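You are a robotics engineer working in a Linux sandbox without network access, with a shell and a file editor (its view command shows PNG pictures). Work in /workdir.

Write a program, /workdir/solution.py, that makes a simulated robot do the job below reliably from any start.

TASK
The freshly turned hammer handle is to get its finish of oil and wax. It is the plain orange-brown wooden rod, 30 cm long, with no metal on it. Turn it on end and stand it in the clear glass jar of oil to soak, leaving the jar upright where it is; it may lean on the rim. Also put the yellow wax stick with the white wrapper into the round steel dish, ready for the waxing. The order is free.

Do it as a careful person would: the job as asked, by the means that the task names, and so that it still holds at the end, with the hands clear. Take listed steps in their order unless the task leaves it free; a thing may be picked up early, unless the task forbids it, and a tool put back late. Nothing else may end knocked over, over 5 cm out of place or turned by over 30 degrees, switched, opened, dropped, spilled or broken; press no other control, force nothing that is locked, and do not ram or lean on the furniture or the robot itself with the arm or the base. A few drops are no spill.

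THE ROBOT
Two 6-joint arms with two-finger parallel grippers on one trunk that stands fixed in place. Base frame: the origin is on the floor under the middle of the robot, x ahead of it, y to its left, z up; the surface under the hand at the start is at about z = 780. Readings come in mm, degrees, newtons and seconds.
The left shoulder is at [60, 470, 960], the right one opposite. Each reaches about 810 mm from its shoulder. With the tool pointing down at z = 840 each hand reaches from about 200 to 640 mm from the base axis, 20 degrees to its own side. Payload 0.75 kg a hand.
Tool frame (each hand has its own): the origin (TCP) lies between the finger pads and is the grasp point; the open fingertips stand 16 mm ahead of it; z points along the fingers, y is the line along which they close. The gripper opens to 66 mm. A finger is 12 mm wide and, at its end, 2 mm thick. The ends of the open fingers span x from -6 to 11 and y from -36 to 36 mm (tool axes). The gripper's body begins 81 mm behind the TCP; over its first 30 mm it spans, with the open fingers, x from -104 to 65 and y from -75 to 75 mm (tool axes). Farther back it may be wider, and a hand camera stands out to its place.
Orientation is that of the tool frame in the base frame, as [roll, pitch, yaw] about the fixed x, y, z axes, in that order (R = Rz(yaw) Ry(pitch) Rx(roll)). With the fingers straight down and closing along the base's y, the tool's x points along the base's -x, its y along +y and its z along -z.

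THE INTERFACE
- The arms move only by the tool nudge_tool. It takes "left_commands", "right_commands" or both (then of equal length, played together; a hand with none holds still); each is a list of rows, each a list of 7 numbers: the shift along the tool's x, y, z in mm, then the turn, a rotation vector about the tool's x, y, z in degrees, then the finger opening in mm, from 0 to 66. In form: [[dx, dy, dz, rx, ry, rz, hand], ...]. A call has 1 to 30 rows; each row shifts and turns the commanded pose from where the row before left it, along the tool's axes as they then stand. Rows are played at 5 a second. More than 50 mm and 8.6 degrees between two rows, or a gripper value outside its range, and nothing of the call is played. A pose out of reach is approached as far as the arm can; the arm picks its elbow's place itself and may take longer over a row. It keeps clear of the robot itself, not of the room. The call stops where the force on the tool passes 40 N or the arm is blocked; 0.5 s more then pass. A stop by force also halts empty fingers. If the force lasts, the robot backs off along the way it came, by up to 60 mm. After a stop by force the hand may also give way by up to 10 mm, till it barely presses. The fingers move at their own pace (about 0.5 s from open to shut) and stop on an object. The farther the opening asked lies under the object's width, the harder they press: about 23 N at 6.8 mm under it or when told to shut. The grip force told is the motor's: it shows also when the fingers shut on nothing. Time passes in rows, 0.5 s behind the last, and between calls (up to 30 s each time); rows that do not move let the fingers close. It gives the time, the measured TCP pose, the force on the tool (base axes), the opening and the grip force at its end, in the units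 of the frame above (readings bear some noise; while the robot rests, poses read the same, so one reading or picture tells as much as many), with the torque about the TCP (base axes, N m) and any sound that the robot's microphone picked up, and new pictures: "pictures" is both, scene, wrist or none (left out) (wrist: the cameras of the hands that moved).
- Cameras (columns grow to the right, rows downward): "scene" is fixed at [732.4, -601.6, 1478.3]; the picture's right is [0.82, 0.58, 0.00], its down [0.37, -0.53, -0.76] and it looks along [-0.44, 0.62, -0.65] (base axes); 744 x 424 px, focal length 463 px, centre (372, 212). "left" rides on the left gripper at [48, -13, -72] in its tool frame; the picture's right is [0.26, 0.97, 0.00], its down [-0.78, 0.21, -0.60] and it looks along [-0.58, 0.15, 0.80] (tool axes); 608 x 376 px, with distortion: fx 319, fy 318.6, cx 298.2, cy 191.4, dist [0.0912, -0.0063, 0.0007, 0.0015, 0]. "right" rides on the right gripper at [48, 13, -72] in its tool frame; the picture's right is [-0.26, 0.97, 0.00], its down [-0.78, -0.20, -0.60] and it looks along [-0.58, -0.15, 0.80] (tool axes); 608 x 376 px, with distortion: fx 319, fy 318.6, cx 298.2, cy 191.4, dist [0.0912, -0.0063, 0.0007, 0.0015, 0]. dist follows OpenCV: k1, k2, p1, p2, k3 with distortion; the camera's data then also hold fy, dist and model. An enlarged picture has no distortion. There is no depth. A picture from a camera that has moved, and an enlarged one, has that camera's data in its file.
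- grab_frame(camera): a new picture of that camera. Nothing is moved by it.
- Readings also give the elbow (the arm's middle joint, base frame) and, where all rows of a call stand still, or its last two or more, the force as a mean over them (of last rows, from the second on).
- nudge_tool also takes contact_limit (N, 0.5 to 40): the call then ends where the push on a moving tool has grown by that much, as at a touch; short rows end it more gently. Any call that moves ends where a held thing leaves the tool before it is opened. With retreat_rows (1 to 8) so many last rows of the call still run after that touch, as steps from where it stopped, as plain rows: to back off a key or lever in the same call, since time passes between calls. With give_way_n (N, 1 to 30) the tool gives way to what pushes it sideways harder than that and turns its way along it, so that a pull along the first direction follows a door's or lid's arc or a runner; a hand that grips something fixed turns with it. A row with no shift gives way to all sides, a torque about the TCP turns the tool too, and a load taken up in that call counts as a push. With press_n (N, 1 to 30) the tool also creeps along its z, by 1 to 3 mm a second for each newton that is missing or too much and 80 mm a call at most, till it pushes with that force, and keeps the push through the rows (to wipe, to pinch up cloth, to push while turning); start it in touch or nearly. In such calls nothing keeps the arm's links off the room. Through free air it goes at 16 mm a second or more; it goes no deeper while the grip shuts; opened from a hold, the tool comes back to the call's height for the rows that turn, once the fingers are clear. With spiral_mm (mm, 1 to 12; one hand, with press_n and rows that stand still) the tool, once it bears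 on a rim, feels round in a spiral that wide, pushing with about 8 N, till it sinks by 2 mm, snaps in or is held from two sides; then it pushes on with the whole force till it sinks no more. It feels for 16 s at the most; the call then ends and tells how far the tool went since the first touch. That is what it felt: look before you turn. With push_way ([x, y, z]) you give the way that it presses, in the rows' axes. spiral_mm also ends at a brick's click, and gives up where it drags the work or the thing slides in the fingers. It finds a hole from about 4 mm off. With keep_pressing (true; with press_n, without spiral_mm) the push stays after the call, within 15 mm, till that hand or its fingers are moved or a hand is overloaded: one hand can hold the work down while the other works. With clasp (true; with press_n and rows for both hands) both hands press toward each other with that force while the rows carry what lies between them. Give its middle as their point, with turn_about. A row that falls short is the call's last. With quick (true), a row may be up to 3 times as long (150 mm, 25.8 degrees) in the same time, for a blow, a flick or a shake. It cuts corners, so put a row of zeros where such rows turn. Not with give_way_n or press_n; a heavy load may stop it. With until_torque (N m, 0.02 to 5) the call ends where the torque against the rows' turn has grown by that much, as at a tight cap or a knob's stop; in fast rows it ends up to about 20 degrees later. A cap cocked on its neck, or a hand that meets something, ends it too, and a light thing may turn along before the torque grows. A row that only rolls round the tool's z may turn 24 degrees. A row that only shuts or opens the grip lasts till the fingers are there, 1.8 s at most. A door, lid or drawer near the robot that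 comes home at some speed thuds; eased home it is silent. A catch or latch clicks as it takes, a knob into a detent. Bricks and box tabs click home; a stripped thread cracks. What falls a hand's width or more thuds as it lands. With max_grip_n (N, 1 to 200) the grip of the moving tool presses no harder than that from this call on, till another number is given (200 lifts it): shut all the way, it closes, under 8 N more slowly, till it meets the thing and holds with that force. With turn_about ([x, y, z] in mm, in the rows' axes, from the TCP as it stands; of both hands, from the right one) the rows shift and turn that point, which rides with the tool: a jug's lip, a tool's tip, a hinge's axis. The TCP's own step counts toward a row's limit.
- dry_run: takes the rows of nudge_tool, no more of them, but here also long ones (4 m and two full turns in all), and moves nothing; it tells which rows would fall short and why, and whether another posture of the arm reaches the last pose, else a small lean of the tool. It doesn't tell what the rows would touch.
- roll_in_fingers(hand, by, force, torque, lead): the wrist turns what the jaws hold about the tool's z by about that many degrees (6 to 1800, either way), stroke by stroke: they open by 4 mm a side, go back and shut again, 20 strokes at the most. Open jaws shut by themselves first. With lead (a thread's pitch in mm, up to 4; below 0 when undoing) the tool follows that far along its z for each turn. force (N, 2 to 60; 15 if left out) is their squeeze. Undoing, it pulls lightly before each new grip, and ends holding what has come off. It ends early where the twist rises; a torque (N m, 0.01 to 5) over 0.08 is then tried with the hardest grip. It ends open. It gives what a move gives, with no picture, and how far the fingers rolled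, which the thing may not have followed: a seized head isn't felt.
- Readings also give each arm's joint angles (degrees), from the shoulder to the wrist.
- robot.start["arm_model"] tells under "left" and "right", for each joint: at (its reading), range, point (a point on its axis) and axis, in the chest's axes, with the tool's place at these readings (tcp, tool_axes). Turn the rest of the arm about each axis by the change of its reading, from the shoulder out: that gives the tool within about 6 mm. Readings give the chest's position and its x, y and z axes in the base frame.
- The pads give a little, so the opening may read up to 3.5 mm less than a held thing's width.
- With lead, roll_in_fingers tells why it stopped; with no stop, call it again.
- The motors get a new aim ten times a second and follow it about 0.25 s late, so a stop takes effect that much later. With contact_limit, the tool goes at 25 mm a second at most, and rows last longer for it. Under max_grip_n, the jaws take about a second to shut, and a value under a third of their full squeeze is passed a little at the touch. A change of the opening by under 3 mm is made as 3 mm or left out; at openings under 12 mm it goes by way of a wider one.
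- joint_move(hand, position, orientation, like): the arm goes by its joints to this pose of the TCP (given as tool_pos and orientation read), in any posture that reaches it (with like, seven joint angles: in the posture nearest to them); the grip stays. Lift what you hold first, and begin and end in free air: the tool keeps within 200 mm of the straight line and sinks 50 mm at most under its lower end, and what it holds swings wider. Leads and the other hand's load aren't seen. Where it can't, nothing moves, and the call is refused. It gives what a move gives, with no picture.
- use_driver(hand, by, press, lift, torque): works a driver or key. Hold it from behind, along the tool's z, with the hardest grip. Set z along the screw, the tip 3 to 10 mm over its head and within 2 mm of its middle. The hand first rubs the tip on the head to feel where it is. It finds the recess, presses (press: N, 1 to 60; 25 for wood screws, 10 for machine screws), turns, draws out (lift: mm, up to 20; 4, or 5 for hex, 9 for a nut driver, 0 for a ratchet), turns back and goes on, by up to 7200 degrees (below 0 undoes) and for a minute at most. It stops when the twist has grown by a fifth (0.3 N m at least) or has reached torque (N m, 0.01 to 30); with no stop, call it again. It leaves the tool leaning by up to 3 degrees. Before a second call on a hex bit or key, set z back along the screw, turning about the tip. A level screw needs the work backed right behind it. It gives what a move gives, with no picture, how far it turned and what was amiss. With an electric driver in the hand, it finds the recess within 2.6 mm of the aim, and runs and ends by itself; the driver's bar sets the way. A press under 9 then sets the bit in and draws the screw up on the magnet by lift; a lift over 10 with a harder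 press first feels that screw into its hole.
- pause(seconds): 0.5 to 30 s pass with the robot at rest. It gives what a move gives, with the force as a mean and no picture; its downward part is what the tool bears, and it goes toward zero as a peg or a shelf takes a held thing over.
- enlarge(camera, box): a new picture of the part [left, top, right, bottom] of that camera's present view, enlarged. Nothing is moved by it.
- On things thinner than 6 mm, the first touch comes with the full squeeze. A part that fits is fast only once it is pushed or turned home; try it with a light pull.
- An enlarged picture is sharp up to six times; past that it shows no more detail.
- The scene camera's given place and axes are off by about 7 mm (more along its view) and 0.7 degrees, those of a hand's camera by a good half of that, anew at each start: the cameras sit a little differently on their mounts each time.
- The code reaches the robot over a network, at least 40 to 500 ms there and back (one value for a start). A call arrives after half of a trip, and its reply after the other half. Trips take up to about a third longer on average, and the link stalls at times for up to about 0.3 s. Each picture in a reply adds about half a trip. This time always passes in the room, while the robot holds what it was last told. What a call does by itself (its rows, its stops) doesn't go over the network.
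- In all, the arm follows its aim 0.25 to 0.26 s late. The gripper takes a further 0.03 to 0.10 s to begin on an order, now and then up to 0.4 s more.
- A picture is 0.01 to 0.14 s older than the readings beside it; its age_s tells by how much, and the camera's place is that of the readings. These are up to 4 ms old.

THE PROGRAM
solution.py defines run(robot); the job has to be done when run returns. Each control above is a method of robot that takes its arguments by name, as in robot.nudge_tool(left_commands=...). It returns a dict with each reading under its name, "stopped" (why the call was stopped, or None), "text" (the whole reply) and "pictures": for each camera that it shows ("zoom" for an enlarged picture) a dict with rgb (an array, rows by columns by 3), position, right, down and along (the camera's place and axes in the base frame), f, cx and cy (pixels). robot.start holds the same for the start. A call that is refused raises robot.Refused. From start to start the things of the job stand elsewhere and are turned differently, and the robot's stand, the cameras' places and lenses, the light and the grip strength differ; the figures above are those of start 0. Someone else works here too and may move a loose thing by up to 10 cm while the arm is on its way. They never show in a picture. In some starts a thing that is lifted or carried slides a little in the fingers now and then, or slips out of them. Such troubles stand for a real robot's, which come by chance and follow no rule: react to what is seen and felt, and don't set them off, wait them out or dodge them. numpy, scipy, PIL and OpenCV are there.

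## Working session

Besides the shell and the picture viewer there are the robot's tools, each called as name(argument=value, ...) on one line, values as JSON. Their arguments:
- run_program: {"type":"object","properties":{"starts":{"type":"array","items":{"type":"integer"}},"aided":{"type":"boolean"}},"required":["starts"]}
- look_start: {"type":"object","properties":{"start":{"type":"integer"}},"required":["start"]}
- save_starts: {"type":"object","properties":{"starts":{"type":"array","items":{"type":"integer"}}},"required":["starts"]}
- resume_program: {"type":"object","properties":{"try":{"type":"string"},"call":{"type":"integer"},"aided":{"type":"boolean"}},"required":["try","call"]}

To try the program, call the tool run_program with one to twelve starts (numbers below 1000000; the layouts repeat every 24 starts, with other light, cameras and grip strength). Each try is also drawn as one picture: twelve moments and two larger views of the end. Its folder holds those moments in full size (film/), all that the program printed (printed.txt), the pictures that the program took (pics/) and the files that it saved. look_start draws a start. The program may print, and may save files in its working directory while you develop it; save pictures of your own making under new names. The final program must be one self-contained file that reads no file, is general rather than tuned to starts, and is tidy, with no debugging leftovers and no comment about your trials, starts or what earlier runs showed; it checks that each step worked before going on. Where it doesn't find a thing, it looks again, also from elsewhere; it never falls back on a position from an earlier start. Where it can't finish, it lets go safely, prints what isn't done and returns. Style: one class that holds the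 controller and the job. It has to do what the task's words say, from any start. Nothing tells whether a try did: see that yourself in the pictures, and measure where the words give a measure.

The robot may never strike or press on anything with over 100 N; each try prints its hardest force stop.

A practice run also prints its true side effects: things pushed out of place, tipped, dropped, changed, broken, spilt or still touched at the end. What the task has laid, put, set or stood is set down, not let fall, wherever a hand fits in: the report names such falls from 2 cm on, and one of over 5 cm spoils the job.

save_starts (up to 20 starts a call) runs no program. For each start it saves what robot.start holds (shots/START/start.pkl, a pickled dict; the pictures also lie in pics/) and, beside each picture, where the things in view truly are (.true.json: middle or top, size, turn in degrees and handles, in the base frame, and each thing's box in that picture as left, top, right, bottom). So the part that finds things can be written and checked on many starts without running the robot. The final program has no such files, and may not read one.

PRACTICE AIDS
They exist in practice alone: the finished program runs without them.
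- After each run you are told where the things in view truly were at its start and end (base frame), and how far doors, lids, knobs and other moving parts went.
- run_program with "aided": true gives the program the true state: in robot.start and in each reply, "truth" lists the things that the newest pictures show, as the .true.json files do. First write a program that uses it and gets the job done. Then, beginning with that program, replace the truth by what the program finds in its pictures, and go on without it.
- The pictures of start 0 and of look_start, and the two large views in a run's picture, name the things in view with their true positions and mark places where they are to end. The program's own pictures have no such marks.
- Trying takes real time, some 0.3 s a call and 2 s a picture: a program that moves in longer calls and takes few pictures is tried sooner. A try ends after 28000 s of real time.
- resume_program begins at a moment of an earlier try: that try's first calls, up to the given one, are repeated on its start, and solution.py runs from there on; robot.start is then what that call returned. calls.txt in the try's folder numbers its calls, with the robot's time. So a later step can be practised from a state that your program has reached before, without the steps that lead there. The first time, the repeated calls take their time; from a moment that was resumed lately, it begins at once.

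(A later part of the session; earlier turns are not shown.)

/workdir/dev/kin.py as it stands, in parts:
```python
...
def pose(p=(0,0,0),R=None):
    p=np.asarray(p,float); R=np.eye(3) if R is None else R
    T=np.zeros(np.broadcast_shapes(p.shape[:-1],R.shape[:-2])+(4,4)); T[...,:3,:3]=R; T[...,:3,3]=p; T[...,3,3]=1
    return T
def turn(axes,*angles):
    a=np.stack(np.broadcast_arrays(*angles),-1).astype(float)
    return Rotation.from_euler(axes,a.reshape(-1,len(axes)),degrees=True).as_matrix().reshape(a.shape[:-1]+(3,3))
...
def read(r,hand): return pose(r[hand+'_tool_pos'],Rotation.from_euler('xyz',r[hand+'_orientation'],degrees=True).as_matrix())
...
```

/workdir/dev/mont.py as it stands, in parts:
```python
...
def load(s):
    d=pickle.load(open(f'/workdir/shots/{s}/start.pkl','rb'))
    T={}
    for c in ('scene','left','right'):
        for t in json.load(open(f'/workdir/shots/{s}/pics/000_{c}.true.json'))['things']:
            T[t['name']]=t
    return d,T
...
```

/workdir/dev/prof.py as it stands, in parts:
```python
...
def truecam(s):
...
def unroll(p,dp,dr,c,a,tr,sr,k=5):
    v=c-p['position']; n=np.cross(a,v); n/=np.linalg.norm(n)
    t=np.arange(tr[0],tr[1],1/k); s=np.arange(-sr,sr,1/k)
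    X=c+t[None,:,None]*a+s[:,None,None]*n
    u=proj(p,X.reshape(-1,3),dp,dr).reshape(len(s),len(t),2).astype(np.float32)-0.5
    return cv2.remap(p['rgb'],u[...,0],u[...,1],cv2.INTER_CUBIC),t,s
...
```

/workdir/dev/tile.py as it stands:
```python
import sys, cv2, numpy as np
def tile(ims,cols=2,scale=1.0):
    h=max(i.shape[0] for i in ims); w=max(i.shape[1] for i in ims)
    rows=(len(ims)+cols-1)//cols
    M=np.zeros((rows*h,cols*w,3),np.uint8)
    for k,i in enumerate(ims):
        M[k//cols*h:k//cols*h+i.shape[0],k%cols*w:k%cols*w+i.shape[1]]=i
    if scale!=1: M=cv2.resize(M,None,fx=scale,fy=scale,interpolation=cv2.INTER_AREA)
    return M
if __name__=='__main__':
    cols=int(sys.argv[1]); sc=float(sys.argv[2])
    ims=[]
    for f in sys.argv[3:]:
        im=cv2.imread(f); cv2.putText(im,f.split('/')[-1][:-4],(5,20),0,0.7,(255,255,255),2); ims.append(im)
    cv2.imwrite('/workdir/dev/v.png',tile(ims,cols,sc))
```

View /workdir/dev/v2.png

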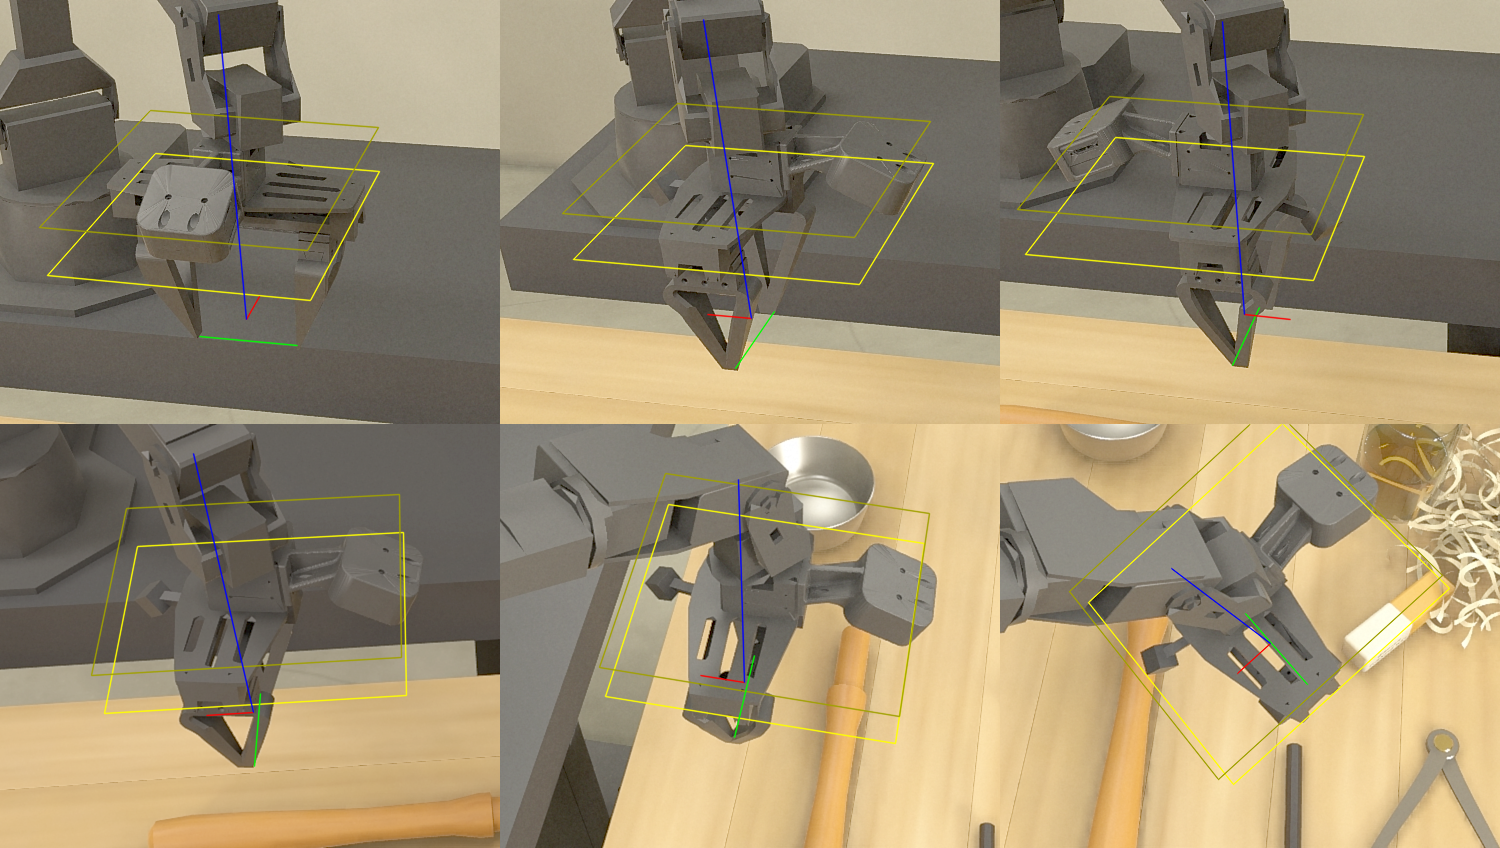

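View /workdir/dev/v.png

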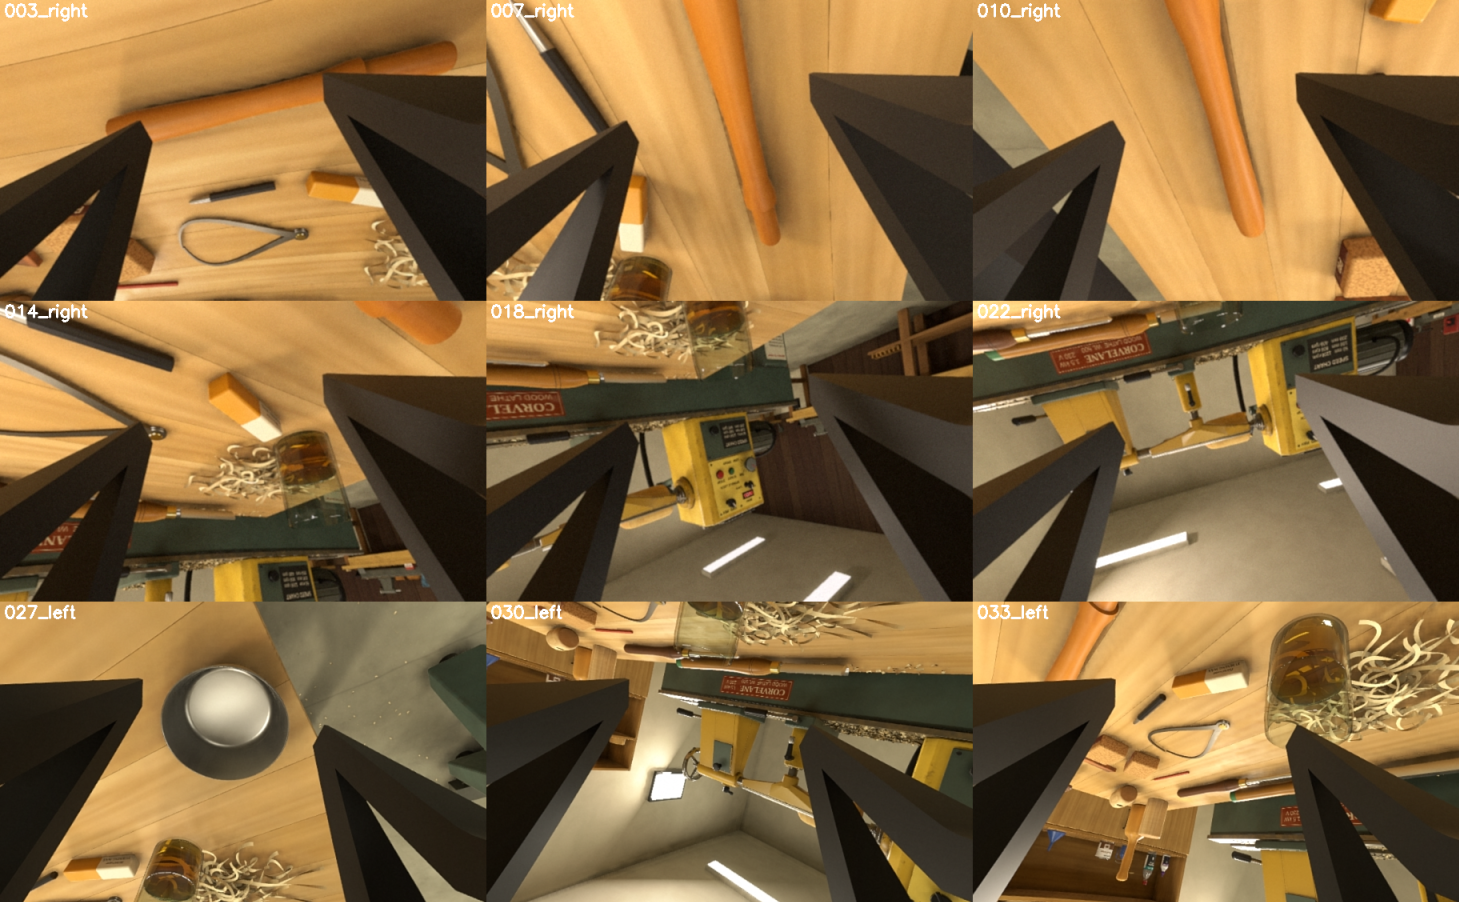

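```bash
cd /workdir; cat > dev/vis.py <<'E'
from types import SimpleNamespace
import cv2, numpy as np
from kin import *
TABLE=780.0
UP=np.array([0,0,1.0])
def unit(v): return v/np.linalg.norm(v,axis=-1,keepdims=True)
def place(T,P): return np.asarray(P,float)@np.swapaxes(T[...,:3,:3],-1,-2)+T[...,None,:3,3]
def moved(T,shift=(0,0,0),spin=(0,0,0),pivot=None):
    pivot=T[:3,3] if pivot is None else pivot
    R=Rotation.from_rotvec(spin).as_matrix()
    return pose(R@(T[:3,3]-pivot)+pivot+shift,R@T[:3,:3])
def gap_between(A,B):
    return np.r_[B[:3,3]-A[:3,3],Rotation.from_matrix(B[:3,:3]@A[:3,:3].T).as_rotvec()]
def turned(*profile):
    a=np.linspace(0,2*np.pi,48,endpoint=False)
    return np.vstack([np.c_[r*np.cos(a),r*np.sin(a),np.full(48,h)] for h,r in profile])
def block(x0,x1,w,h,round_=2.0):
    corner=np.array([[x,y,z] for x in (x0+round_,x1-round_) for y in (round_-w/2,w/2-round_) for z in (round_-h/2,h/2-round_)])
    ball=unit(np.array([p for p in np.ndindex(3,3,3) if p!=(1,1,1)])-1.0)*round_
    return (corner[:,None]+ball).reshape(-1,3)
HANDLE=[[(-150,9),(-146,14.5),(-120,17),(-80,15.6),(-50,14.2)],[(-50,14.2),(0,11.8)],[(0,11.8),(35,11.9)],[(35,11.9),(60,12.8)],[(60,12.8),(80,15.6),(90,15.8)],[(90,11.9),(148,11.9),(150,10)]]
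RED,YELLOW,WHITE,GREY,DARK=range(5)
SHAPES={'handle':[(RED,turned(*p)[:,[2,0,1]]) for p in HANDLE],
 'wax':[(YELLOW,block(-2,50,24,21)),(WHITE,block(-50,2,25,22))],
 'jar':[(DARK,turned((3,37),(97,37),(110,34.5))),(DARK,turned((7,33.5),(53,33.5)))],
 'dish':[(GREY,turned((44.5,54),(45,54))),(DARK,turned((0,43.5),(45,54)))]}
SOLID={'handle','wax','fingers'}
def fingers(gap,back=-50):
    k=(16-back)/66
    one=np.array([[x,gap/2+y,16] for x in (-2.5,7.5) for y in (0,2)]+[[x,gap/2+y,back] for x,y in ((-2.5-k*12,0),(7.5+k*25,0),(-2.5-k*12,2+k*20),(7.5+k*25,2+k*20))])
    return [(DARK,one),(DARK,one*[1,-1,1])]
def ramp(x,a,b): return np.clip((x-a)/(b-a),0,1)
def tones(rgb):
    L=np.log(rgb.astype(np.float32)+6)
    return L[...,0]-L[...,1],L[...,1]-L[...,2],L[...,1]
def bench_tone(rgb):
    a,b,l=tones(rgb); m=(a>.1)&(b>.3)&(l>4.4)&(rgb[...,0]<250)
    return np.median(a[m]),np.median(b[m])
def project(view,P):
    c=(P-view.pose[:3,3].astype(P.dtype))@view.pose[:3,:3].astype(P.dtype)
    z=np.maximum(c[...,2],1.0)
    return c[...,:2]*(view.f/z)[...,None]+view.centre,c[...,2]
def make_view(p,tone,camera,C=None):
    rgb=p['rgb']; a,b,l=tones(rgb); a=a-tone[0]; b=b-tone[1]
    wood=(abs(a)<.08)&(abs(b)<.17)
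    if wood.mean()>.05: a=a-np.median(a[wood]); b=b-np.median(b[wood]); l=l-np.median(l[wood])
    else: l=l-np.percentile(l,75)
    grey=ramp(-a-b,.2,.5)
    maps=np.dstack([ramp(a,.04,.18)*ramp(l,-1.8,-1.3),ramp(b-1.2*a,.05,.3)*ramp(l,-1.3,-.9),ramp(-a-b,.25,.5)*ramp(l,-.9,-.3),grey,-l/.25]).astype(np.float32)
    if C is None: C=pose(p['position'],Rotation.from_matrix(np.array([p['right'],p['down'],p['along']]).T).as_matrix())
    return SimpleNamespace(camera=camera,rgb=rgb,pose=C,f=float(p['f']),centre=np.float32([p['cx']-.5,p['cy']-.5]),maps=maps,clear=np.ones(l.shape,np.uint8),bare=(abs(a)<.08)&(abs(b)<.17)&(l>-.8))
def outline(view,shape,X,step,solid=True):
    eye=np.linalg.solve(X,view.pose)[:3,3]
    pieces=[]
    for kind,cloud in shape:
        uv,z=project(view,place(X,cloud))
        if z.min()<12: continue
        i=cv2.convexHull(uv.astype(np.float32),returnPoints=False)[:,0]
        edge=np.roll(uv[i],-1,0)-uv[i]
        pieces.append((kind,cloud[i],uv[i],unit(edge[:,::-1]*[1,-1]+1e-9),np.linalg.norm(cloud.mean(0)-eye)))
    points,normals,kinds=[np.zeros((0,3))],[np.zeros((0,2))],[np.zeros(0,int)]
    for piece in pieces:
        kind,ring,_,normal,dist=piece
        side=np.roll(ring,-1,0)-ring; length=np.linalg.norm(side,axis=1); end=np.cumsum(length)
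        at=np.arange(step/2,end[-1],step); i=np.searchsorted(end,at)
        P=ring[i]+side[i]*(1-(end[i]-at)/length[i])[:,None]
        uv,z=project(view,place(X,P)); probe=uv+normal[i]*(1.0*view.f/z)[:,None]
        keep=np.ones(len(P),bool)
        for other in pieces:
            if solid and other is not piece and (other[0]==kind or other[4]<dist):
                keep&=((probe[:,None]-other[2])*other[3]).sum(-1).max(1)>0
        points.append(P[keep]); normals.append(normal[i][keep]); kinds.append(np.full(keep.sum(),kind))
    return np.vstack(points),np.vstack(normals),np.concatenate(kinds)
def lookup(view,maps,uv,kinds):
    h,w=view.clear.shape
    u=np.clip(uv[...,0]+1.5,0,w+1).astype(np.int32); v=np.clip(uv[...,1]+1.5,0,h+1).astype(np.int32)
    return maps[v,u,kinds]
def search(view,shape,X,axis,shifts,angles,step,solid=True,best=1):
    """score rigid displacements"""
    scale=view.f/max(project(view,X[:3,3])[1],60)
    maps=cv2.GaussianBlur(view.maps,(0,0),max(.4,.35*step*scale)); maps[view.clear==0]=np.nan
    maps=np.pad(maps,((1,1),(1,1),(0,0)),constant_values=np.nan)
    scores=np.zeros((len(angles),len(shifts)))
    for k,angle in enumerate(angles):
        Y=moved(X,spin=axis*np.radians(angle))
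        P,n,kinds=outline(view,shape,Y,7.0,solid)
        if len(P)<8: continue
        uv,z=project(view,place(Y,P).astype(np.float32)+shifts.astype(np.float32)[:,None])
        d=(n*(.9*step*view.f/np.maximum(z,30))[...,None]).astype(np.float32)
        r=np.clip(lookup(view,maps,uv-d,kinds)-lookup(view,maps,uv+d,kinds),-.4,1)
        scores[k]=np.nansum(r,1)/np.maximum(np.isfinite(r).sum(1),.6*len(P))
    found=[]
    for _ in range(best):
        k,j=np.unravel_index(scores.argmax(),scores.shape)
        found.append((scores[k,j],moved(X,shifts[j],axis*np.radians(angles[k]))))
        scores[:,np.linalg.norm(shifts-shifts[j],axis=1)<40]=-1
    return found
def disc(axis,radius,step):
    u=unit(np.cross(axis,[1,0,0] if abs(axis[0])<.9 else [0,1,0])); g=np.arange(-(radius//step),radius//step+1)*step
    a,b=[m.ravel() for m in np.meshgrid(g,g)]; k=np.hypot(a,b)<=radius
    return a[k,None]*u+b[k,None]*np.cross(axis,u)
def match(view,shape,X,reach,solid=True,step=3.0):
    P,n,kinds=outline(view,shape,X,step,solid)
    uv,z=project(view,place(X,P)); scale=view.f/np.maximum(z,30)
    out=SimpleNamespace(view=view,points=P[:0],pixels=uv[:0],normals=n[:0],weight=z[:0],score=0.,seen=0.)
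    if len(P)<8: return out
    w=max(1.2,.5*np.median(scale))        # half width of the step, px
    span=max(reach*np.median(scale),1.5); offs=np.arange(-span,span+.01,.5)
    def sample(img,shift):
        q=(uv[:,None]+n[:,None]*(offs+shift)[None,:,None]).astype(np.float32)
        return cv2.remap(img,q[...,0],q[...,1],cv2.INTER_LINEAR,borderMode=cv2.BORDER_CONSTANT)
    clear=(sample(view.clear,-w).min(1)>0)&(sample(view.clear,w).min(1)>0)&(z>20)
    step_=np.zeros((len(P),len(offs)),np.float32)
    for kind in set(kinds):
        m=np.ascontiguousarray(view.maps[...,kind]); k=kinds==kind
        step_[k]=(sum(sample(m,-s*w)-sample(m,s*w) for s in (.5,1.,1.5))/3)[k]
    peak=np.zeros_like(step_,bool); peak[:,1:-1]=(step_[:,1:-1]>=step_[:,:-2])&(step_[:,1:-1]>step_[:,2:])
    j=(np.where(peak,np.tanh(step_),0)*(1-.5*(offs/span)**2)).argmax(1); i=np.arange(len(P))
    strength=np.where(peak[i,j],ramp(step_[i,j],.12,.45),0)*clear
    k=strength>0; i,j=i[k],j[k]
    a,b,c=step_[i,j-1],step_[i,j],step_[i,j+1]
    at=offs[j]+.25*(a-c)/(a-2*b+c-1e-9)
    close=abs(at)<np.maximum(1.0*scale[k],.9)
    out.points,out.pixels,out.normals=P[k],uv[k]+n[k]*at[:,None],n[k]
    out.weight=strength[k]; out.seen=clear.mean(); out.score=strength[k][close].sum()/max(clear.sum(),.4*len(P))
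    return out
def adjust(sightings,poses,priors,noise=.6):
    """sightings: (name, match); poses: name->pose (updated); priors: name or camera -> (pose, sigma6); camera entries in poses are the tool poses"""
    keys=list(priors); 
    for _ in range(3):
        H=np.zeros((6*len(keys),)*2); g=np.zeros(6*len(keys))
        for k,key in enumerate(keys):
            s=slice(6*k,6*k+6); w=1/np.r_[priors[key][1][:3],np.radians(priors[key][1][3:])]**2
            H[s,s]+=np.diag(w); g[s]+=w*gap_between(poses[key],priors[key][0])
        for name,m in sightings:
            if len(m.points)==0: continue
            view=m.view
            if view.camera in priors: view.pose=poses[view.camera]@view.mount
            W=place(poses[name],m.points); uv,z=project(view,W)
            r=((m.pixels-uv)*m.normals).sum(1)*z/view.f
            d=np.c_[m.normals,-((uv-view.centre)*m.normals).sum(1)/view.f]@view.pose[:3,:3].T
            sig=np.maximum(noise,.6*z/view.f)
            w=m.weight/(1+(r/sig)**2)/sig**2*min(1,30/len(r))
            J=np.zeros((len(r),6*len(keys)))
            for key,sign in ((name,1),(view.camera,-1)):
                if key in priors:
                    k=keys.index(key); J[:,6*k:6*k+6]=sign*np.c_[d,np.cross(W-poses[key][:3,3],d)]
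            H+=J.T@(J*w[:,None]); g+=J.T@(w*r)
        x=np.linalg.solve(H,g)
        for k,key in enumerate(keys): poses[key]=moved(poses[key],x[6*k:6*k+3],x[6*k+3:6*k+6])
    for _,m in sightings:
        if m.view.camera in priors: m.view.pose=poses[m.view.camera]@m.view.mount
    return H
def refine(view,name,shape,X,sigma,first=5.0):
    poses={name:X}; solid=name in SOLID
    for reach in (first,first*.7,3,2,1.5):
        m=match(view,shape,poses[name],reach,solid)
        adjust([(name,m)],poses,{name:(X,np.array(sigma,float))},noise=max(.6,reach/3))
    return poses[name],match(view,shape,poses[name],1.5,solid)
def draw(view,shape,X,m=None,solid=True,im=None):
    im=view.rgb[...,::-1].copy() if im is None else im
    P,n,k=outline(view,shape,X,4,solid)
    for u in project(view,place(X,P))[0]:
        if abs(u).max()<5000: cv2.circle(im,(int(u[0]*4),int(u[1]*4)),4,(255,255,0),-1,16,2)
    if m is not None:
        for u in m.pixels: cv2.circle(im,(int(u[0]*4),int(u[1]*4)),3,(0,0,255),-1,16,2)
    return im
HEIGHT={'handle':16.3,'wax':11,'jar':0,'dish':0}
def candidates(view,name,best=3):
    shape=SHAPES[name]; kind,cloud=shape[-1] if name=='jar' else shape[0]
    X=pose([480,-100,TABLE+HEIGHT[name]])
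    anchor=cloud.mean(0)*[name!='handle',1,1]
    shape=[(k,c-anchor*[1,0,0]) for k,c in shape]; 
    shifts=disc(UP,520,4.0); shifts=shifts[abs(shifts[:,0])<300]
    uv,_=project(view,X[:3,3]+anchor*UP+shifts); h,w=view.clear.shape
    m=cv2.blur(view.maps[...,kind],(3,3)); val=lookup(view,np.pad(m,1,constant_values=-9)[...,None],uv,0)
    if name!='jar': shifts=shifts[np.argsort(-val)[:max(1,min((val>.4).sum(),4000 if name!='dish' else 99999))]]
    angles={'handle':np.arange(0,360,3.),'wax':np.arange(0,360,8.)}.get(name,[0.])
    return [(s,Y@pose(-anchor*[1,0,0])) for s,Y in search(view,shape,X,UP,shifts,angles,4.0,name in SOLID,best)]
E
cat > dev/t.py <<'E'
from prof import *
from vis import *
import time
NAMES={'handle':'hammer handle','wax':'wax stick','jar':'jar of finishing oil','dish':'steel oil dish'}
tt={n:0 for n in NAMES}
for s in range(40):
    d,T=load(s); p=d['pictures']['scene']; v=make_view(p,bench_tone(p['rgb']),'scene')
    o=f'{s:2d} '
    for n in NAMES:
        t0=time.time(); c=candidates(v,n); tt[n]+=time.time()-t0; t=T[NAMES[n]]
        e=[np.hypot(*(Y[:2,3]-t['centre'][:2])) for _,Y in c]; yaw=np.degrees(np.arctan2(c[0][1][1,0],c[0][1][0,0]))-(t['yaw'] if n=='wax' else 90)
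        o+=f"| {n} {c[0][0]:.2f} {c[1][0]:.2f} e{e[0]:3.0f}"+(f" y{(yaw+180)%360-180:4.0f}" if n in('wax','handle') else '')+(' !!' if e[0]>28 else '   ')
    print(o)
print({k:v/40 for k,v in tt.items()})
E
cd dev; python3 t.py
```

```text
 0 | handle 0.67 0.52 e 13 y   0   | wax 0.52 0.23 e 15 y   2   | jar 0.88 0.42 e 18   | dish 0.48 0.26 e 18   
 1 | handle 0.69 0.57 e  3 y   0   | wax 0.37 0.25 e  8 y   7   | jar 0.91 0.45 e  0   | dish 0.63 0.22 e  1   
 2 | handle 0.74 0.60 e 15 y   3   | wax 0.62 0.16 e 16 y   1   | jar 0.86 0.44 e 13   | dish 0.65 0.23 e 12   
 3 | handle 0.72 0.55 e 13 y   0   | wax 0.56 0.18 e 17 y  -1   | jar 0.82 0.48 e 18   | dish 0.58 0.35 e 18   
 4 | handle 0.79 0.58 e  7 y   0   | wax 0.63 0.16 e  5 y  -7   | jar 0.80 0.49 e  8   | dish 0.55 0.25 e  9   
 5 | handle 0.68 0.53 e 10 y   0   | wax 0.61 0.22 e 10 y  -0   | jar 0.86 0.48 e 10   | dish 0.56 0.22 e 12   
 6 | handle 0.74 0.56 e  8 y   0   | wax 0.50 0.18 e  7 y  -4   | jar 0.57 0.48 e 11   | dish 0.63 0.29 e 10   
 7 | handle 0.78 0.57 e 12 y   0   | wax 0.73 0.25 e  7 y   0   | jar 0.87 0.47 e  9   | dish 0.65 0.21 e 12   
 8 | handle 0.69 0.54 e  5 y   0   | wax 0.59 0.17 e  4 y  -5   | jar 0.83 0.46 e  2   | dish 0.45 0.26 e  3   
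 9 | handle 0.79 0.59 e 15 y   0   | wax 0.56 0.19 e 16 y   7   | jar 0.82 0.48 e 20   | dish 0.52 0.23 e 13   
10 | handle 0.76 0.60 e  2 y   0   | wax 0.27 0.27 e  6 y  14   | jar 0.85 0.51 e  6   | dish 0.62 0.26 e  6   
11 | handle 0.73 0.55 e  7 y   0   | wax 0.70 0.29 e  4 y  -5   | jar 0.68 0.51 e  4   | dish 0.70 0.26 e  5   
12 | handle 0.71 0.55 e 11 y   0   | wax 0.81 0.22 e 12 y   1   | jar 0.87 0.48 e 10   | dish 0.58 0.22 e  9   
13 | handle 0.71 0.58 e  9 y   0   | wax 0.51 0.22 e  6 y   0   | jar 0.60 0.44 e 11   | dish 0.54 0.26 e 13   
14 | handle 0.80 0.60 e 11 y   0   | wax 0.78 0.21 e 12 y  -1   | jar 0.81 0.49 e  9   | dish 0.50 0.22 e 10   
15 | handle 0.76 0.57 e 21 y   0   | wax 0.69 0.18 e 18 y   3   | jar 0.64 0.49 e 13   | dish 0.53 0.25 e 21   
16 | handle 0.76 0.57 e 14 y   3   | wax 0.65 0.21 e  8 y  -5   | jar 0.91 0.42 e  7   | dish 0.71 0.25 e 12   
17 | handle 0.77 0.59 e 12 y   0   | wax 0.71 0.21 e 12 y   1   | jar 0.60 0.53 e  7   | dish 0.66 0.27 e 14   
18 | handle 0.70 0.57 e 19 y   0   | wax 0.77 0.22 e 15 y   3   | jar 0.51 0.51 e 12   | dish 0.63 0.23 e 18   
19 | handle 0.75 0.56 e 28 y   0 !!| wax 0.69 0.24 e 26 y  -2   | jar 0.88 0.40 e 25   | dish 0.61 0.22 e 26   
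20 | handle 0.76 0.58 e  6 y   0   | wax 0.45 0.16 e  9 y  -2   | jar 0.72 0.41 e 12   | dish 0.63 0.25 e 12   
21 | handle 0.78 0.62 e  9 y   0   | wax 0.53 0.29 e  9 y  -2   | jar 0.67 0.48 e 12   | dish 0.66 0.23 e  6   
22 | handle 0.78 0.59 e 14 y   0   | wax 0.66 0.21 e 13 y   3   | jar 0.84 0.44 e 15   | dish 0.58 0.27 e 14   
23 | handle 0.64 0.57 e 28 y   3 !!| wax 0.26 0.23 e 18 y  19   | jar 0.63 0.47 e 21   | dish 0.48 0.23 e 14   
24 | handle 0.73 0.61 e 35 y   0 !!| wax 0.36 0.17 e 29 y  10 !!| jar 0.85 0.50 e 22   | dish 0.51 0.29 e 18   
25 | handle 0.79 0.64 e 21 y   0   | wax 0.56 0.19 e 18 y  -1   | jar 0.78 0.54 e 17   | dish 0.65 0.33 e 17   
26 | handle 0.71 0.55 e 12 y   3   | wax 0.72 0.20 e 14 y   1   | jar 0.87 0.44 e 14   | dish 0.58 0.23 e 18   
27 | handle 0.72 0.54 e  4 y   0   | wax 0.55 0.17 e  3 y  -1   | jar 0.80 0.47 e  5   | dish 0.63 0.24 e  4   
28 | handle 0.74 0.55 e  2 y   0   | wax 0.71 0.17 e  3 y   1   | jar 0.90 0.42 e  1   | dish 0.67 0.25 e  6   
29 | handle 0.81 0.59 e 18 y   0   | wax 0.77 0.17 e 14 y  -0   | jar 0.80 0.51 e 17   | dish 0.59 0.21 e 20   
30 | handle 0.78 0.57 e  5 y   0   | wax 0.52 0.21 e 10 y  -4   | jar 0.92 0.42 e  9   | dish 0.50 0.28 e 16   
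31 | handle 0.73 0.56 e 17 y   0   | wax 0.34 0.23 e 38 y-176 !!| jar 0.76 0.46 e 13   | dish 0.68 0.37 e 10   
32 | handle 0.72 0.55 e  6 y   0   | wax 0.32 0.23 e  5 y  11   | jar 0.86 0.55 e  6   | dish 0.47 0.22 e  5   
33 | handle 0.65 0.53 e 15 y   0   | wax 0.78 0.17 e 15 y  -1   | jar 0.55 0.48 e120 !!| dish 0.34 0.25 e 16   
34 | handle 0.65 0.51 e  8 y   3   | wax 0.34 0.21 e  6 y -10   | jar 0.90 0.42 e 13   | dish 0.60 0.28 e 14   
35 | handle 0.77 0.58 e 11 y   0   | wax 0.32 0.21 e 11 y  11   | jar 0.79 0.47 e  9   | dish 0.67 0.25 e  9   
36 | handle 0.77 0.57 e 11 y   0   | wax 0.66 0.22 e 11 y   1   | jar 0.91 0.48 e 12   | dish 0.50 0.26 e 15   
37 | handle 0.75 0.59 e  9 y   0   | wax 0.25 0.22 e110 y  48 !!| jar 0.60 0.50 e  6   | dish 0.69 0.32 e  9   
38 | handle 0.74 0.60 e  9 y   0   | wax 0.37 0.22 e 11 y   7   | jar 0.85 0.49 e 11   | dish 0.79 0.25 e 11   
39 | handle 0.77 0.56 e 19 y   0   | wax 0.78 0.19 e 18 y   3   | jar 0.70 0.48 e 17   | dish 0.53 0.21 e 20   
{'handle': 1.0562046349048615, 'wax': 0.07066681385040283, 'jar': 0.347439581155777, 'dish': 0.07541683316230774}
```

```bash
cd /workdir/dev; cat > t.py <<'E'
from prof import *
from vis import *
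ims=[]
for s,n in ((10,'wax stick'),(23,'wax stick'),(31,'wax stick'),(37,'wax stick'),(35,'wax stick'),(33,'jar of finishing oil'),(18,'jar of finishing oil'),(33,'steel oil dish')):
    d,T=load(s); p=d['pictures']['scene']; v=make_view(p,bench_tone(p['rgb']),'scene')
    u=project(v,np.array(T[n]['centre']))[0].astype(int)
    def crop(im): return cv2.resize(np.pad(im,((60,60),(60,60),(0,0)))[u[1]+10:u[1]+110,u[0]:u[0]+120],None,fx=3,fy=3,interpolation=cv2.INTER_NEAREST)
    ims+=[crop(p['rgb'][...,::-1]),crop((v.maps[...,[2,1,0]]*255).astype(np.uint8))]
cv2.imwrite('v.png',tile(ims,4))
E
python3 t.py
```

```text
(no output)
```

View /workdir/dev/v.png

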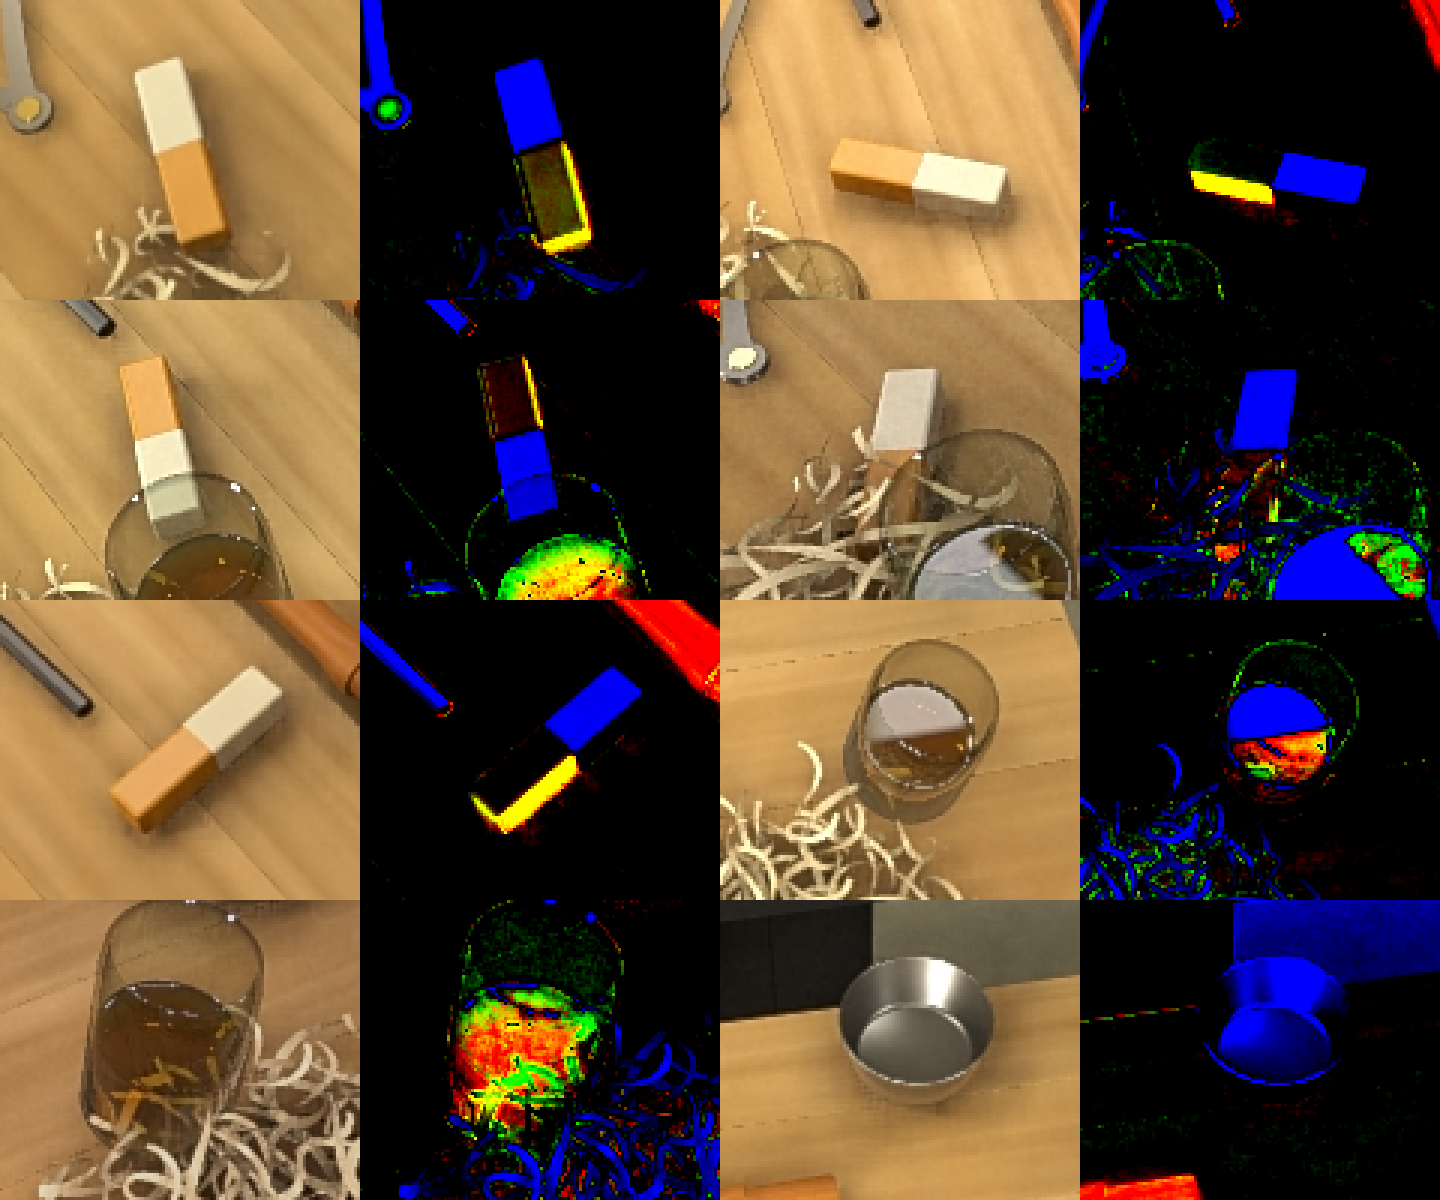

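```bash
cd /workdir/dev; python3 - <<'E'
s=open('vis.py').read()
s=s.replace("ramp(b-1.2*a,.05,.3)*ramp(l,-1.3,-.9)","ramp(a+.3*b,-.02,.13)*ramp(l,-1.5,-1.1)")
s=s.replace("ramp(-a-b,.25,.5)*ramp(l,-.9,-.3)","ramp(-a-b,.2,.48)*ramp(l,-1.1,-.5)")
s=s.replace("'wax':[(YELLOW,block(-2,50,24,21)),(WHITE,block(-50,2,25,22))]","'wax':[(WHITE,block(-50,2,25,22)),(YELLOW,block(-2,50,24,21))]")
s=s.replace("    shape=[(k,c-anchor*[1,0,0]) for k,c in shape]; \n","    shape=[(k,c-anchor*[1,0,0]) for k,c in shape]; \n")
s=s.replace("m=cv2.blur(view.maps[...,kind],(3,3));","m=cv2.blur(view.maps[...,kind]*(ramp(-view.maps[...,DARK],-1.5,.5) if name=='wax' else 1),(3,3));")
open('vis.py','w').write(s)
E
cat > t.py <<'E'
from prof import *
from vis import *
import time
NAMES={'handle':'hammer handle','wax':'wax stick','jar':'jar of finishing oil','dish':'steel oil dish'}
for s in range(40):
    d,T=load(s); p=d['pictures']['scene']; v=make_view(p,bench_tone(p['rgb']),'scene'); dp,dr,_=truecam(s); v.pose=moved(v.pose,dp,dr)
    o=f'{s:2d} '
    for n in NAMES:
        t=T[NAMES[n]]; good=[(0,0,0,0)];bad=[(0,0)]
        for sc,Y in candidates(v,n,4):
            Y,m=refine(v,n,SHAPES[n],Y,[15,15,2,1,1,8])
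            e=np.hypot(*(Y[:2,3]-t['centre'][:2])); yaw=(np.degrees(np.arctan2(Y[1,0],Y[0,0]))-(t['yaw'] if n=='wax' else 90)+180)%360-180
            if e<12: good.append((m.score,sc,e,yaw))
            else: bad.append((m.score,sc))
        g=max(good); b=max(bad)
        o+=f"| {n[0]} {g[0]:.2f}/{g[1]:.2f} bad {b[0]:.2f}/{b[1]:.2f} e{g[2]:2.0f}"+(f" y{g[3]:3.0f}" if n in('wax','handle') else '')+('!' if g[0]+g[1]<b[0]+b[1]+.15 else ' ')
    print(o)
E
python3 t.py
```

```text
 0 | h 0.56/0.72 bad 0.48/0.55 e 1 y  1 | w 0.58/0.58 bad 0.35/0.24 e 1 y  2 | j 0.72/0.90 bad 0.35/0.41 e 2 | d 0.52/0.46 bad 0.30/0.26 e 1 
 1 | h 0.71/0.75 bad 0.49/0.54 e 2 y  1 | w 0.67/0.58 bad 0.27/0.33 e 2 y -3 | j 0.67/0.91 bad 0.23/0.42 e 1 | d 0.68/0.63 bad 0.16/0.22 e 1 
 2 | h 0.72/0.78 bad 0.51/0.59 e 3 y  1 | w 0.68/0.60 bad 0.21/0.28 e 2 y -2 | j 0.70/0.87 bad 0.19/0.39 e 1 | d 0.68/0.61 bad 0.16/0.22 e 1 
 3 | h 0.67/0.74 bad 0.50/0.57 e 1 y  1 | w 0.62/0.54 bad 0.46/0.37 e 3 y  1 | j 0.63/0.81 bad 0.36/0.44 e 3 | d 0.59/0.57 bad 0.29/0.36 e 1 
 4 | h 0.55/0.72 bad 0.49/0.57 e 1 y  1 | w 0.77/0.71 bad 0.43/0.40 e 3 y -2 | j 0.67/0.80 bad 0.32/0.47 e 1 | d 0.51/0.57 bad 0.20/0.26 e 1 
 5 | h 0.55/0.69 bad 0.51/0.55 e 2 y  1 | w 0.63/0.55 bad 0.40/0.35 e 2 y  2 | j 0.61/0.84 bad 0.33/0.40 e 1 | d 0.59/0.57 bad 0.22/0.22 e 3 
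 6 | h 0.61/0.76 bad 0.54/0.56 e 0 y  1 | w 0.64/0.57 bad 0.21/0.23 e 2 y  2 | j 0.65/0.62 bad 0.42/0.50 e 2 | d 0.61/0.60 bad 0.30/0.25 e 2 
 7 | h 0.61/0.77 bad 0.46/0.56 e 1 y  1 | w 0.61/0.70 bad 0.17/0.23 e 3 y  2 | j 0.69/0.85 bad 0.32/0.55 e 1 | d 0.62/0.68 bad 0.16/0.20 e 2 
 8 | h 0.56/0.68 bad 0.53/0.54 e 2 y  1 | w 0.48/0.60 bad 0.26/0.24 e 1 y  2 | j 0.64/0.83 bad 0.35/0.45 e 1 | d 0.49/0.43 bad 0.21/0.22 e 2 
 9 | h 0.57/0.82 bad 0.46/0.60 e 1 y  1 | w 0.65/0.71 bad 0.19/0.19 e 2 y  2 | j 0.68/0.86 bad 0.25/0.41 e 2 | d 0.50/0.52 bad 0.22/0.20 e 2 
10 | h 0.63/0.72 bad 0.50/0.56 e 2 y  1 | w 0.57/0.58 bad 0.42/0.22 e 2 y -2 | j 0.62/0.88 bad 0.32/0.42 e 1 | d 0.60/0.61 bad 0.23/0.27 e 1 
11 | h 0.56/0.76 bad 0.47/0.57 e 1 y  0 | w 0.72/0.67 bad 0.33/0.43 e 1 y  2 | j 0.60/0.68 bad 0.29/0.50 e 2 | d 0.67/0.70 bad 0.26/0.24 e 2 
12 | h 0.54/0.71 bad 0.51/0.55 e 5 y  1 | w 0.59/0.61 bad 0.21/0.26 e 1 y  1 | j 0.67/0.90 bad 0.32/0.46 e 1 | d 0.57/0.58 bad 0.32/0.22 e 2 
13 | h 0.57/0.79 bad 0.50/0.61 e 2 y  1 | w 0.56/0.55 bad 0.40/0.18 e 2 y -2 | j 0.56/0.61 bad 0.36/0.42 e 2 | d 0.58/0.53 bad 0.27/0.22 e 2 
14 | h 0.56/0.75 bad 0.47/0.57 e 1 y  1 | w 0.60/0.66 bad 0.56/0.48 e 2 y -1 | j 0.63/0.79 bad 0.30/0.43 e 2 | d 0.58/0.52 bad 0.19/0.20 e 1 
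15 | h 0.55/0.73 bad 0.52/0.55 e 1 y  1 | w 0.67/0.65 bad 0.24/0.25 e 2 y  2 | j 0.68/0.66 bad 0.36/0.47 e 1 | d 0.54/0.50 bad 0.19/0.25 e 1 
16 | h 0.56/0.76 bad 0.48/0.57 e 1 y  1 | w 0.65/0.57 bad 0.47/0.46 e 0 y  2 | j 0.69/0.88 bad 0.35/0.39 e 2 | d 0.68/0.70 bad 0.22/0.25 e 0 
17 | h 0.56/0.73 bad 0.48/0.56 e 1 y  1 | w 0.62/0.70 bad 0.28/0.19 e 2 y  2 | j 0.56/0.60 bad 0.36/0.41 e 0 | d 0.67/0.67 bad 0.28/0.21 e 1 
18 | h 0.55/0.76 bad 0.48/0.56 e 0 y -0 | w 0.75/0.64 bad 0.36/0.43 e 0 y  2 | j 0.62/0.57 bad 0.31/0.51 e 1 | d 0.65/0.67 bad 0.17/0.20 e 2 
19 | h 0.57/0.69 bad 0.51/0.54 e 1 y  0 | w 0.69/0.56 bad 0.27/0.24 e 2 y  3 | j 0.64/0.84 bad 0.37/0.38 e 1 | d 0.66/0.59 bad 0.21/0.19 e 2 
20 | h 0.52/0.72 bad 0.48/0.55 e 3 y  1 | w 0.59/0.54 bad 0.43/0.34 e 0 y  2 | j 0.68/0.71 bad 0.28/0.43 e 1 | d 0.65/0.67 bad 0.27/0.20 e 2 
21 | h 0.75/0.75 bad 0.56/0.56 e 3 y  1 | w 0.56/0.49 bad 0.33/0.30 e 1 y  0 | j 0.57/0.65 bad 0.39/0.48 e 1 | d 0.69/0.64 bad 0.18/0.22 e 2 
22 | h 0.55/0.75 bad 0.45/0.57 e 2 y  1 | w 0.60/0.68 bad 0.38/0.30 e 2 y  2 | j 0.46/0.83 bad 0.32/0.43 e 4 | d 0.65/0.62 bad 0.19/0.21 e 1 
23 | h 0.76/0.72 bad 0.53/0.56 e 2 y  1 | w 0.15/0.34 bad 0.20/0.21 e 6 y 29!| j 0.48/0.64 bad 0.27/0.47 e 1 | d 0.42/0.49 bad 0.21/0.26 e 2 
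24 | h 0.76/0.72 bad 0.57/0.55 e 4 y  1 | w 0.69/0.59 bad 0.34/0.31 e 3 y  1 | j 0.71/0.90 bad 0.26/0.48 e 1 | d 0.56/0.47 bad 0.33/0.26 e 1 
25 | h 0.79/0.78 bad 0.51/0.59 e 4 y  1 | w 0.80/0.69 bad 0.34/0.29 e 2 y  1 | j 0.65/0.77 bad 0.26/0.54 e 0 | d 0.68/0.65 bad 0.18/0.22 e 1 
26 | h 0.60/0.69 bad 0.51/0.53 e 1 y  1 | w 0.58/0.57 bad 0.37/0.18 e 2 y -2 | j 0.62/0.87 bad 0.34/0.41 e 3 | d 0.59/0.60 bad 0.27/0.25 e 1 
27 | h 0.57/0.70 bad 0.52/0.53 e 1 y  1 | w 0.63/0.55 bad 0.39/0.32 e 3 y  3 | j 0.63/0.78 bad 0.35/0.38 e 1 | d 0.63/0.60 bad 0.24/0.23 e 1 
28 | h 0.61/0.70 bad 0.48/0.55 e 2 y  1 | w 0.63/0.62 bad 0.32/0.21 e 2 y  1 | j 0.69/0.86 bad 0.35/0.45 e 2 | d 0.65/0.65 bad 0.15/0.25 e 1 
29 | h 0.61/0.80 bad 0.50/0.59 e 1 y  1 | w 0.78/0.67 bad 0.25/0.23 e 1 y -2 | j 0.64/0.76 bad 0.31/0.52 e 0 | d 0.64/0.56 bad 0.17/0.21 e 2 
30 | h 0.50/0.74 bad 0.47/0.55 e 2 y -0 | w 0.64/0.57 bad 0.37/0.26 e 2 y  3 | j 0.69/0.89 bad 0.32/0.41 e 3 | d 0.60/0.55 bad 0.28/0.25 e 1 
31 | h 0.64/0.74 bad 0.50/0.58 e 2 y  1 | w 0.56/0.46 bad 0.17/0.17 e 2 y -2 | j 0.64/0.77 bad 0.29/0.43 e 0 | d 0.74/0.67 bad 0.15/0.37 e 1 
32 | h 0.59/0.72 bad 0.50/0.56 e 4 y  1 | w 0.43/0.47 bad 0.19/0.19 e 1 y  2 | j 0.62/0.87 bad 0.38/0.43 e 1 | d 0.50/0.50 bad 0.15/0.23 e 3 
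33 | h 0.55/0.72 bad 0.47/0.55 e 2 y  0 | w 0.68/0.66 bad 0.31/0.21 e 2 y  2 | j 0.62/0.49 bad 0.32/0.47 e 0 | d 0.39/0.34 bad 0.23/0.21 e 6 
34 | h 0.56/0.71 bad 0.49/0.55 e 2 y  1 | w 0.46/0.55 bad 0.27/0.23 e 3 y -1 | j 0.68/0.90 bad 0.30/0.46 e 2 | d 0.61/0.59 bad 0.24/0.28 e 2 
35 | h 0.62/0.74 bad 0.49/0.56 e 2 y  1 | w 0.46/0.41 bad 0.14/0.25 e 2 y  2 | j 0.56/0.84 bad 0.31/0.46 e 0 | d 0.57/0.67 bad 0.12/0.20 e 1 
36 | h 0.64/0.75 bad 0.51/0.58 e 1 y  1 | w 0.59/0.59 bad 0.26/0.26 e 2 y  0 | j 0.67/0.91 bad 0.28/0.47 e 3 | d 0.56/0.51 bad 0.18/0.25 e 2 
37 | h 0.64/0.75 bad 0.50/0.59 e 3 y  1 | w 0.37/0.43 bad 0.34/0.33 e 2 y -2!| j 0.67/0.58 bad 0.30/0.42 e 2 | d 0.68/0.69 bad 0.29/0.28 e 3 
38 | h 0.65/0.71 bad 0.53/0.55 e 3 y  1 | w 0.60/0.56 bad 0.33/0.25 e 1 y -2 | j 0.75/0.85 bad 0.39/0.43 e 1 | d 0.76/0.77 bad 0.21/0.23 e 2 
39 | h 0.56/0.76 bad 0.47/0.55 e 0 y  1 | w 0.68/0.68 bad 0.43/0.48 e 2 y -2 | j 0.73/0.70 bad 0.24/0.48 e 1 | d 0.50/0.52 bad 0.18/0.18 e 1 
```

```bash
cd /workdir/dev; cat > t.py <<'E'
from prof import *
from vis import *
np.set_printoptions(precision=1,suppress=True,linewidth=200)
NAMES={'handle':'hammer handle','wax':'wax stick','jar':'jar of finishing oil','dish':'steel oil dish'}
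def truepose(T,n):
    t=T[NAMES[n]]; return pose([t['centre'][0],t['centre'][1],TABLE+HEIGHT[n]],turn('Z',t['yaw'] if n=='wax' else 90))
ims=[]
if __name__=='__main__':
 for s in (1,6,7,12,13,16,17,21,23,29):
    dp,dr,T=truecam(s); L=pickle.load(open(f'/workdir/runs/004_start{s}/log.pkl','rb')); tone=bench_tone(L['start']['pictures']['scene']['rgb'])
    o=f'{s:2d}'
    for n in NAMES:
        v=make_view(L[NAMES[n]],tone,'scene'); v.pose=moved(v.pose,dp,dr); X=truepose(T,n)
        Y,m=refine(v,n,SHAPES[n],X,[15,15,2,1,1,8]); g=gap_between(X,Y); g[3:]=np.degrees(g[3:])
        o+=f' {n[0]} {m.score:.2f} {g[[0,1,2,5]]}'
        if s in (7,23): ims.append(draw(v,SHAPES[n],Y,m,n in SOLID))
    print(o)
 cv2.imwrite('v.png',tile(ims[:2]+ims[4:8],2))
E
python3 t.py; cp t.py tz.py
```

```text
 1 h 0.81 [1.2 0.5 1.1 1.1] w 0.80 [ 1.3  0.6  1.9 -0.6] j 0.90 [ 0.2 -0.2 -0.   0.7] d 0.79 [ 2.1 -0.   2.  -0.1]
 6 h 0.88 [ 0.6 -0.7  1.2  0.7] w 0.72 [ 0.4 -0.3  1.   0.6] j 0.88 [ 0.9 -0.1  0.6 -1.5] d 0.77 [1.2 0.7 1.5 0.5]
 7 h 0.89 [2.1 0.5 1.5 0.3] w 0.79 [2.  1.2 1.8 0.9] j 0.91 [ 0.3 -0.7  0.8 -1.8] d 0.75 [ 4.6 -1.1  2.4  0.9]
12 h 0.84 [2.6 0.4 1.6 0.6] w 0.78 [ 0.9 -0.2  1.6  0.7] j 0.86 [ 0.9 -0.1  1.   0.5] d 0.65 [ 3.3 -0.9  2.3 -0.9]
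13 h 0.82 [-0.7 -1.   0.7  0.8] w 0.61 [ 0.  -1.8  0.9 -1.3] j 0.77 [-0.2  1.4 -0.1 -0.1] d 0.66 [ 1.1 -2.4  1.7  0.1]
16 h 0.64 [ 0.3 -1.7  1.2  0.8] w 0.87 [ 1.2 -2.6  2.6  0.4] j 0.87 [ 1.4 -2.3  1.7  3.7] d 0.79 [ 2.2 -3.7  2.8  0.5]
17 h 0.69 [-0.4 -0.5  0.7  0.8] w 0.70 [ 1.  -2.3  2.   0.9] j 0.75 [ 0.4 -1.   0.8 -0.9] d 0.77 [ 1.3 -1.8  2.   2.3]
21 h 0.81 [1.2 0.9 1.1 1.1] w 0.74 [1.5 0.5 1.1 1.1] j 0.75 [ 0.8 -0.1  0.7 -0.8] d 0.77 [2.4 1.4 1.7 2.3]
23 h 0.68 [-0.1  0.2  0.9  0.9] w 0.46 [-0.  -0.6  0.7  0. ] j 0.75 [-0.1 -1.1  0.   0.3] d 0.78 [ 1.1  0.2  0.6 -1.1]
29 h 0.84 [0.5 0.2 0.8 0.5] w 0.85 [ 1.4 -0.4  2.  -0.3] j 0.90 [ 0.6 -0.5  0.6  0.1] d 0.66 [ 3.9 -2.3  2.   1.1]
```

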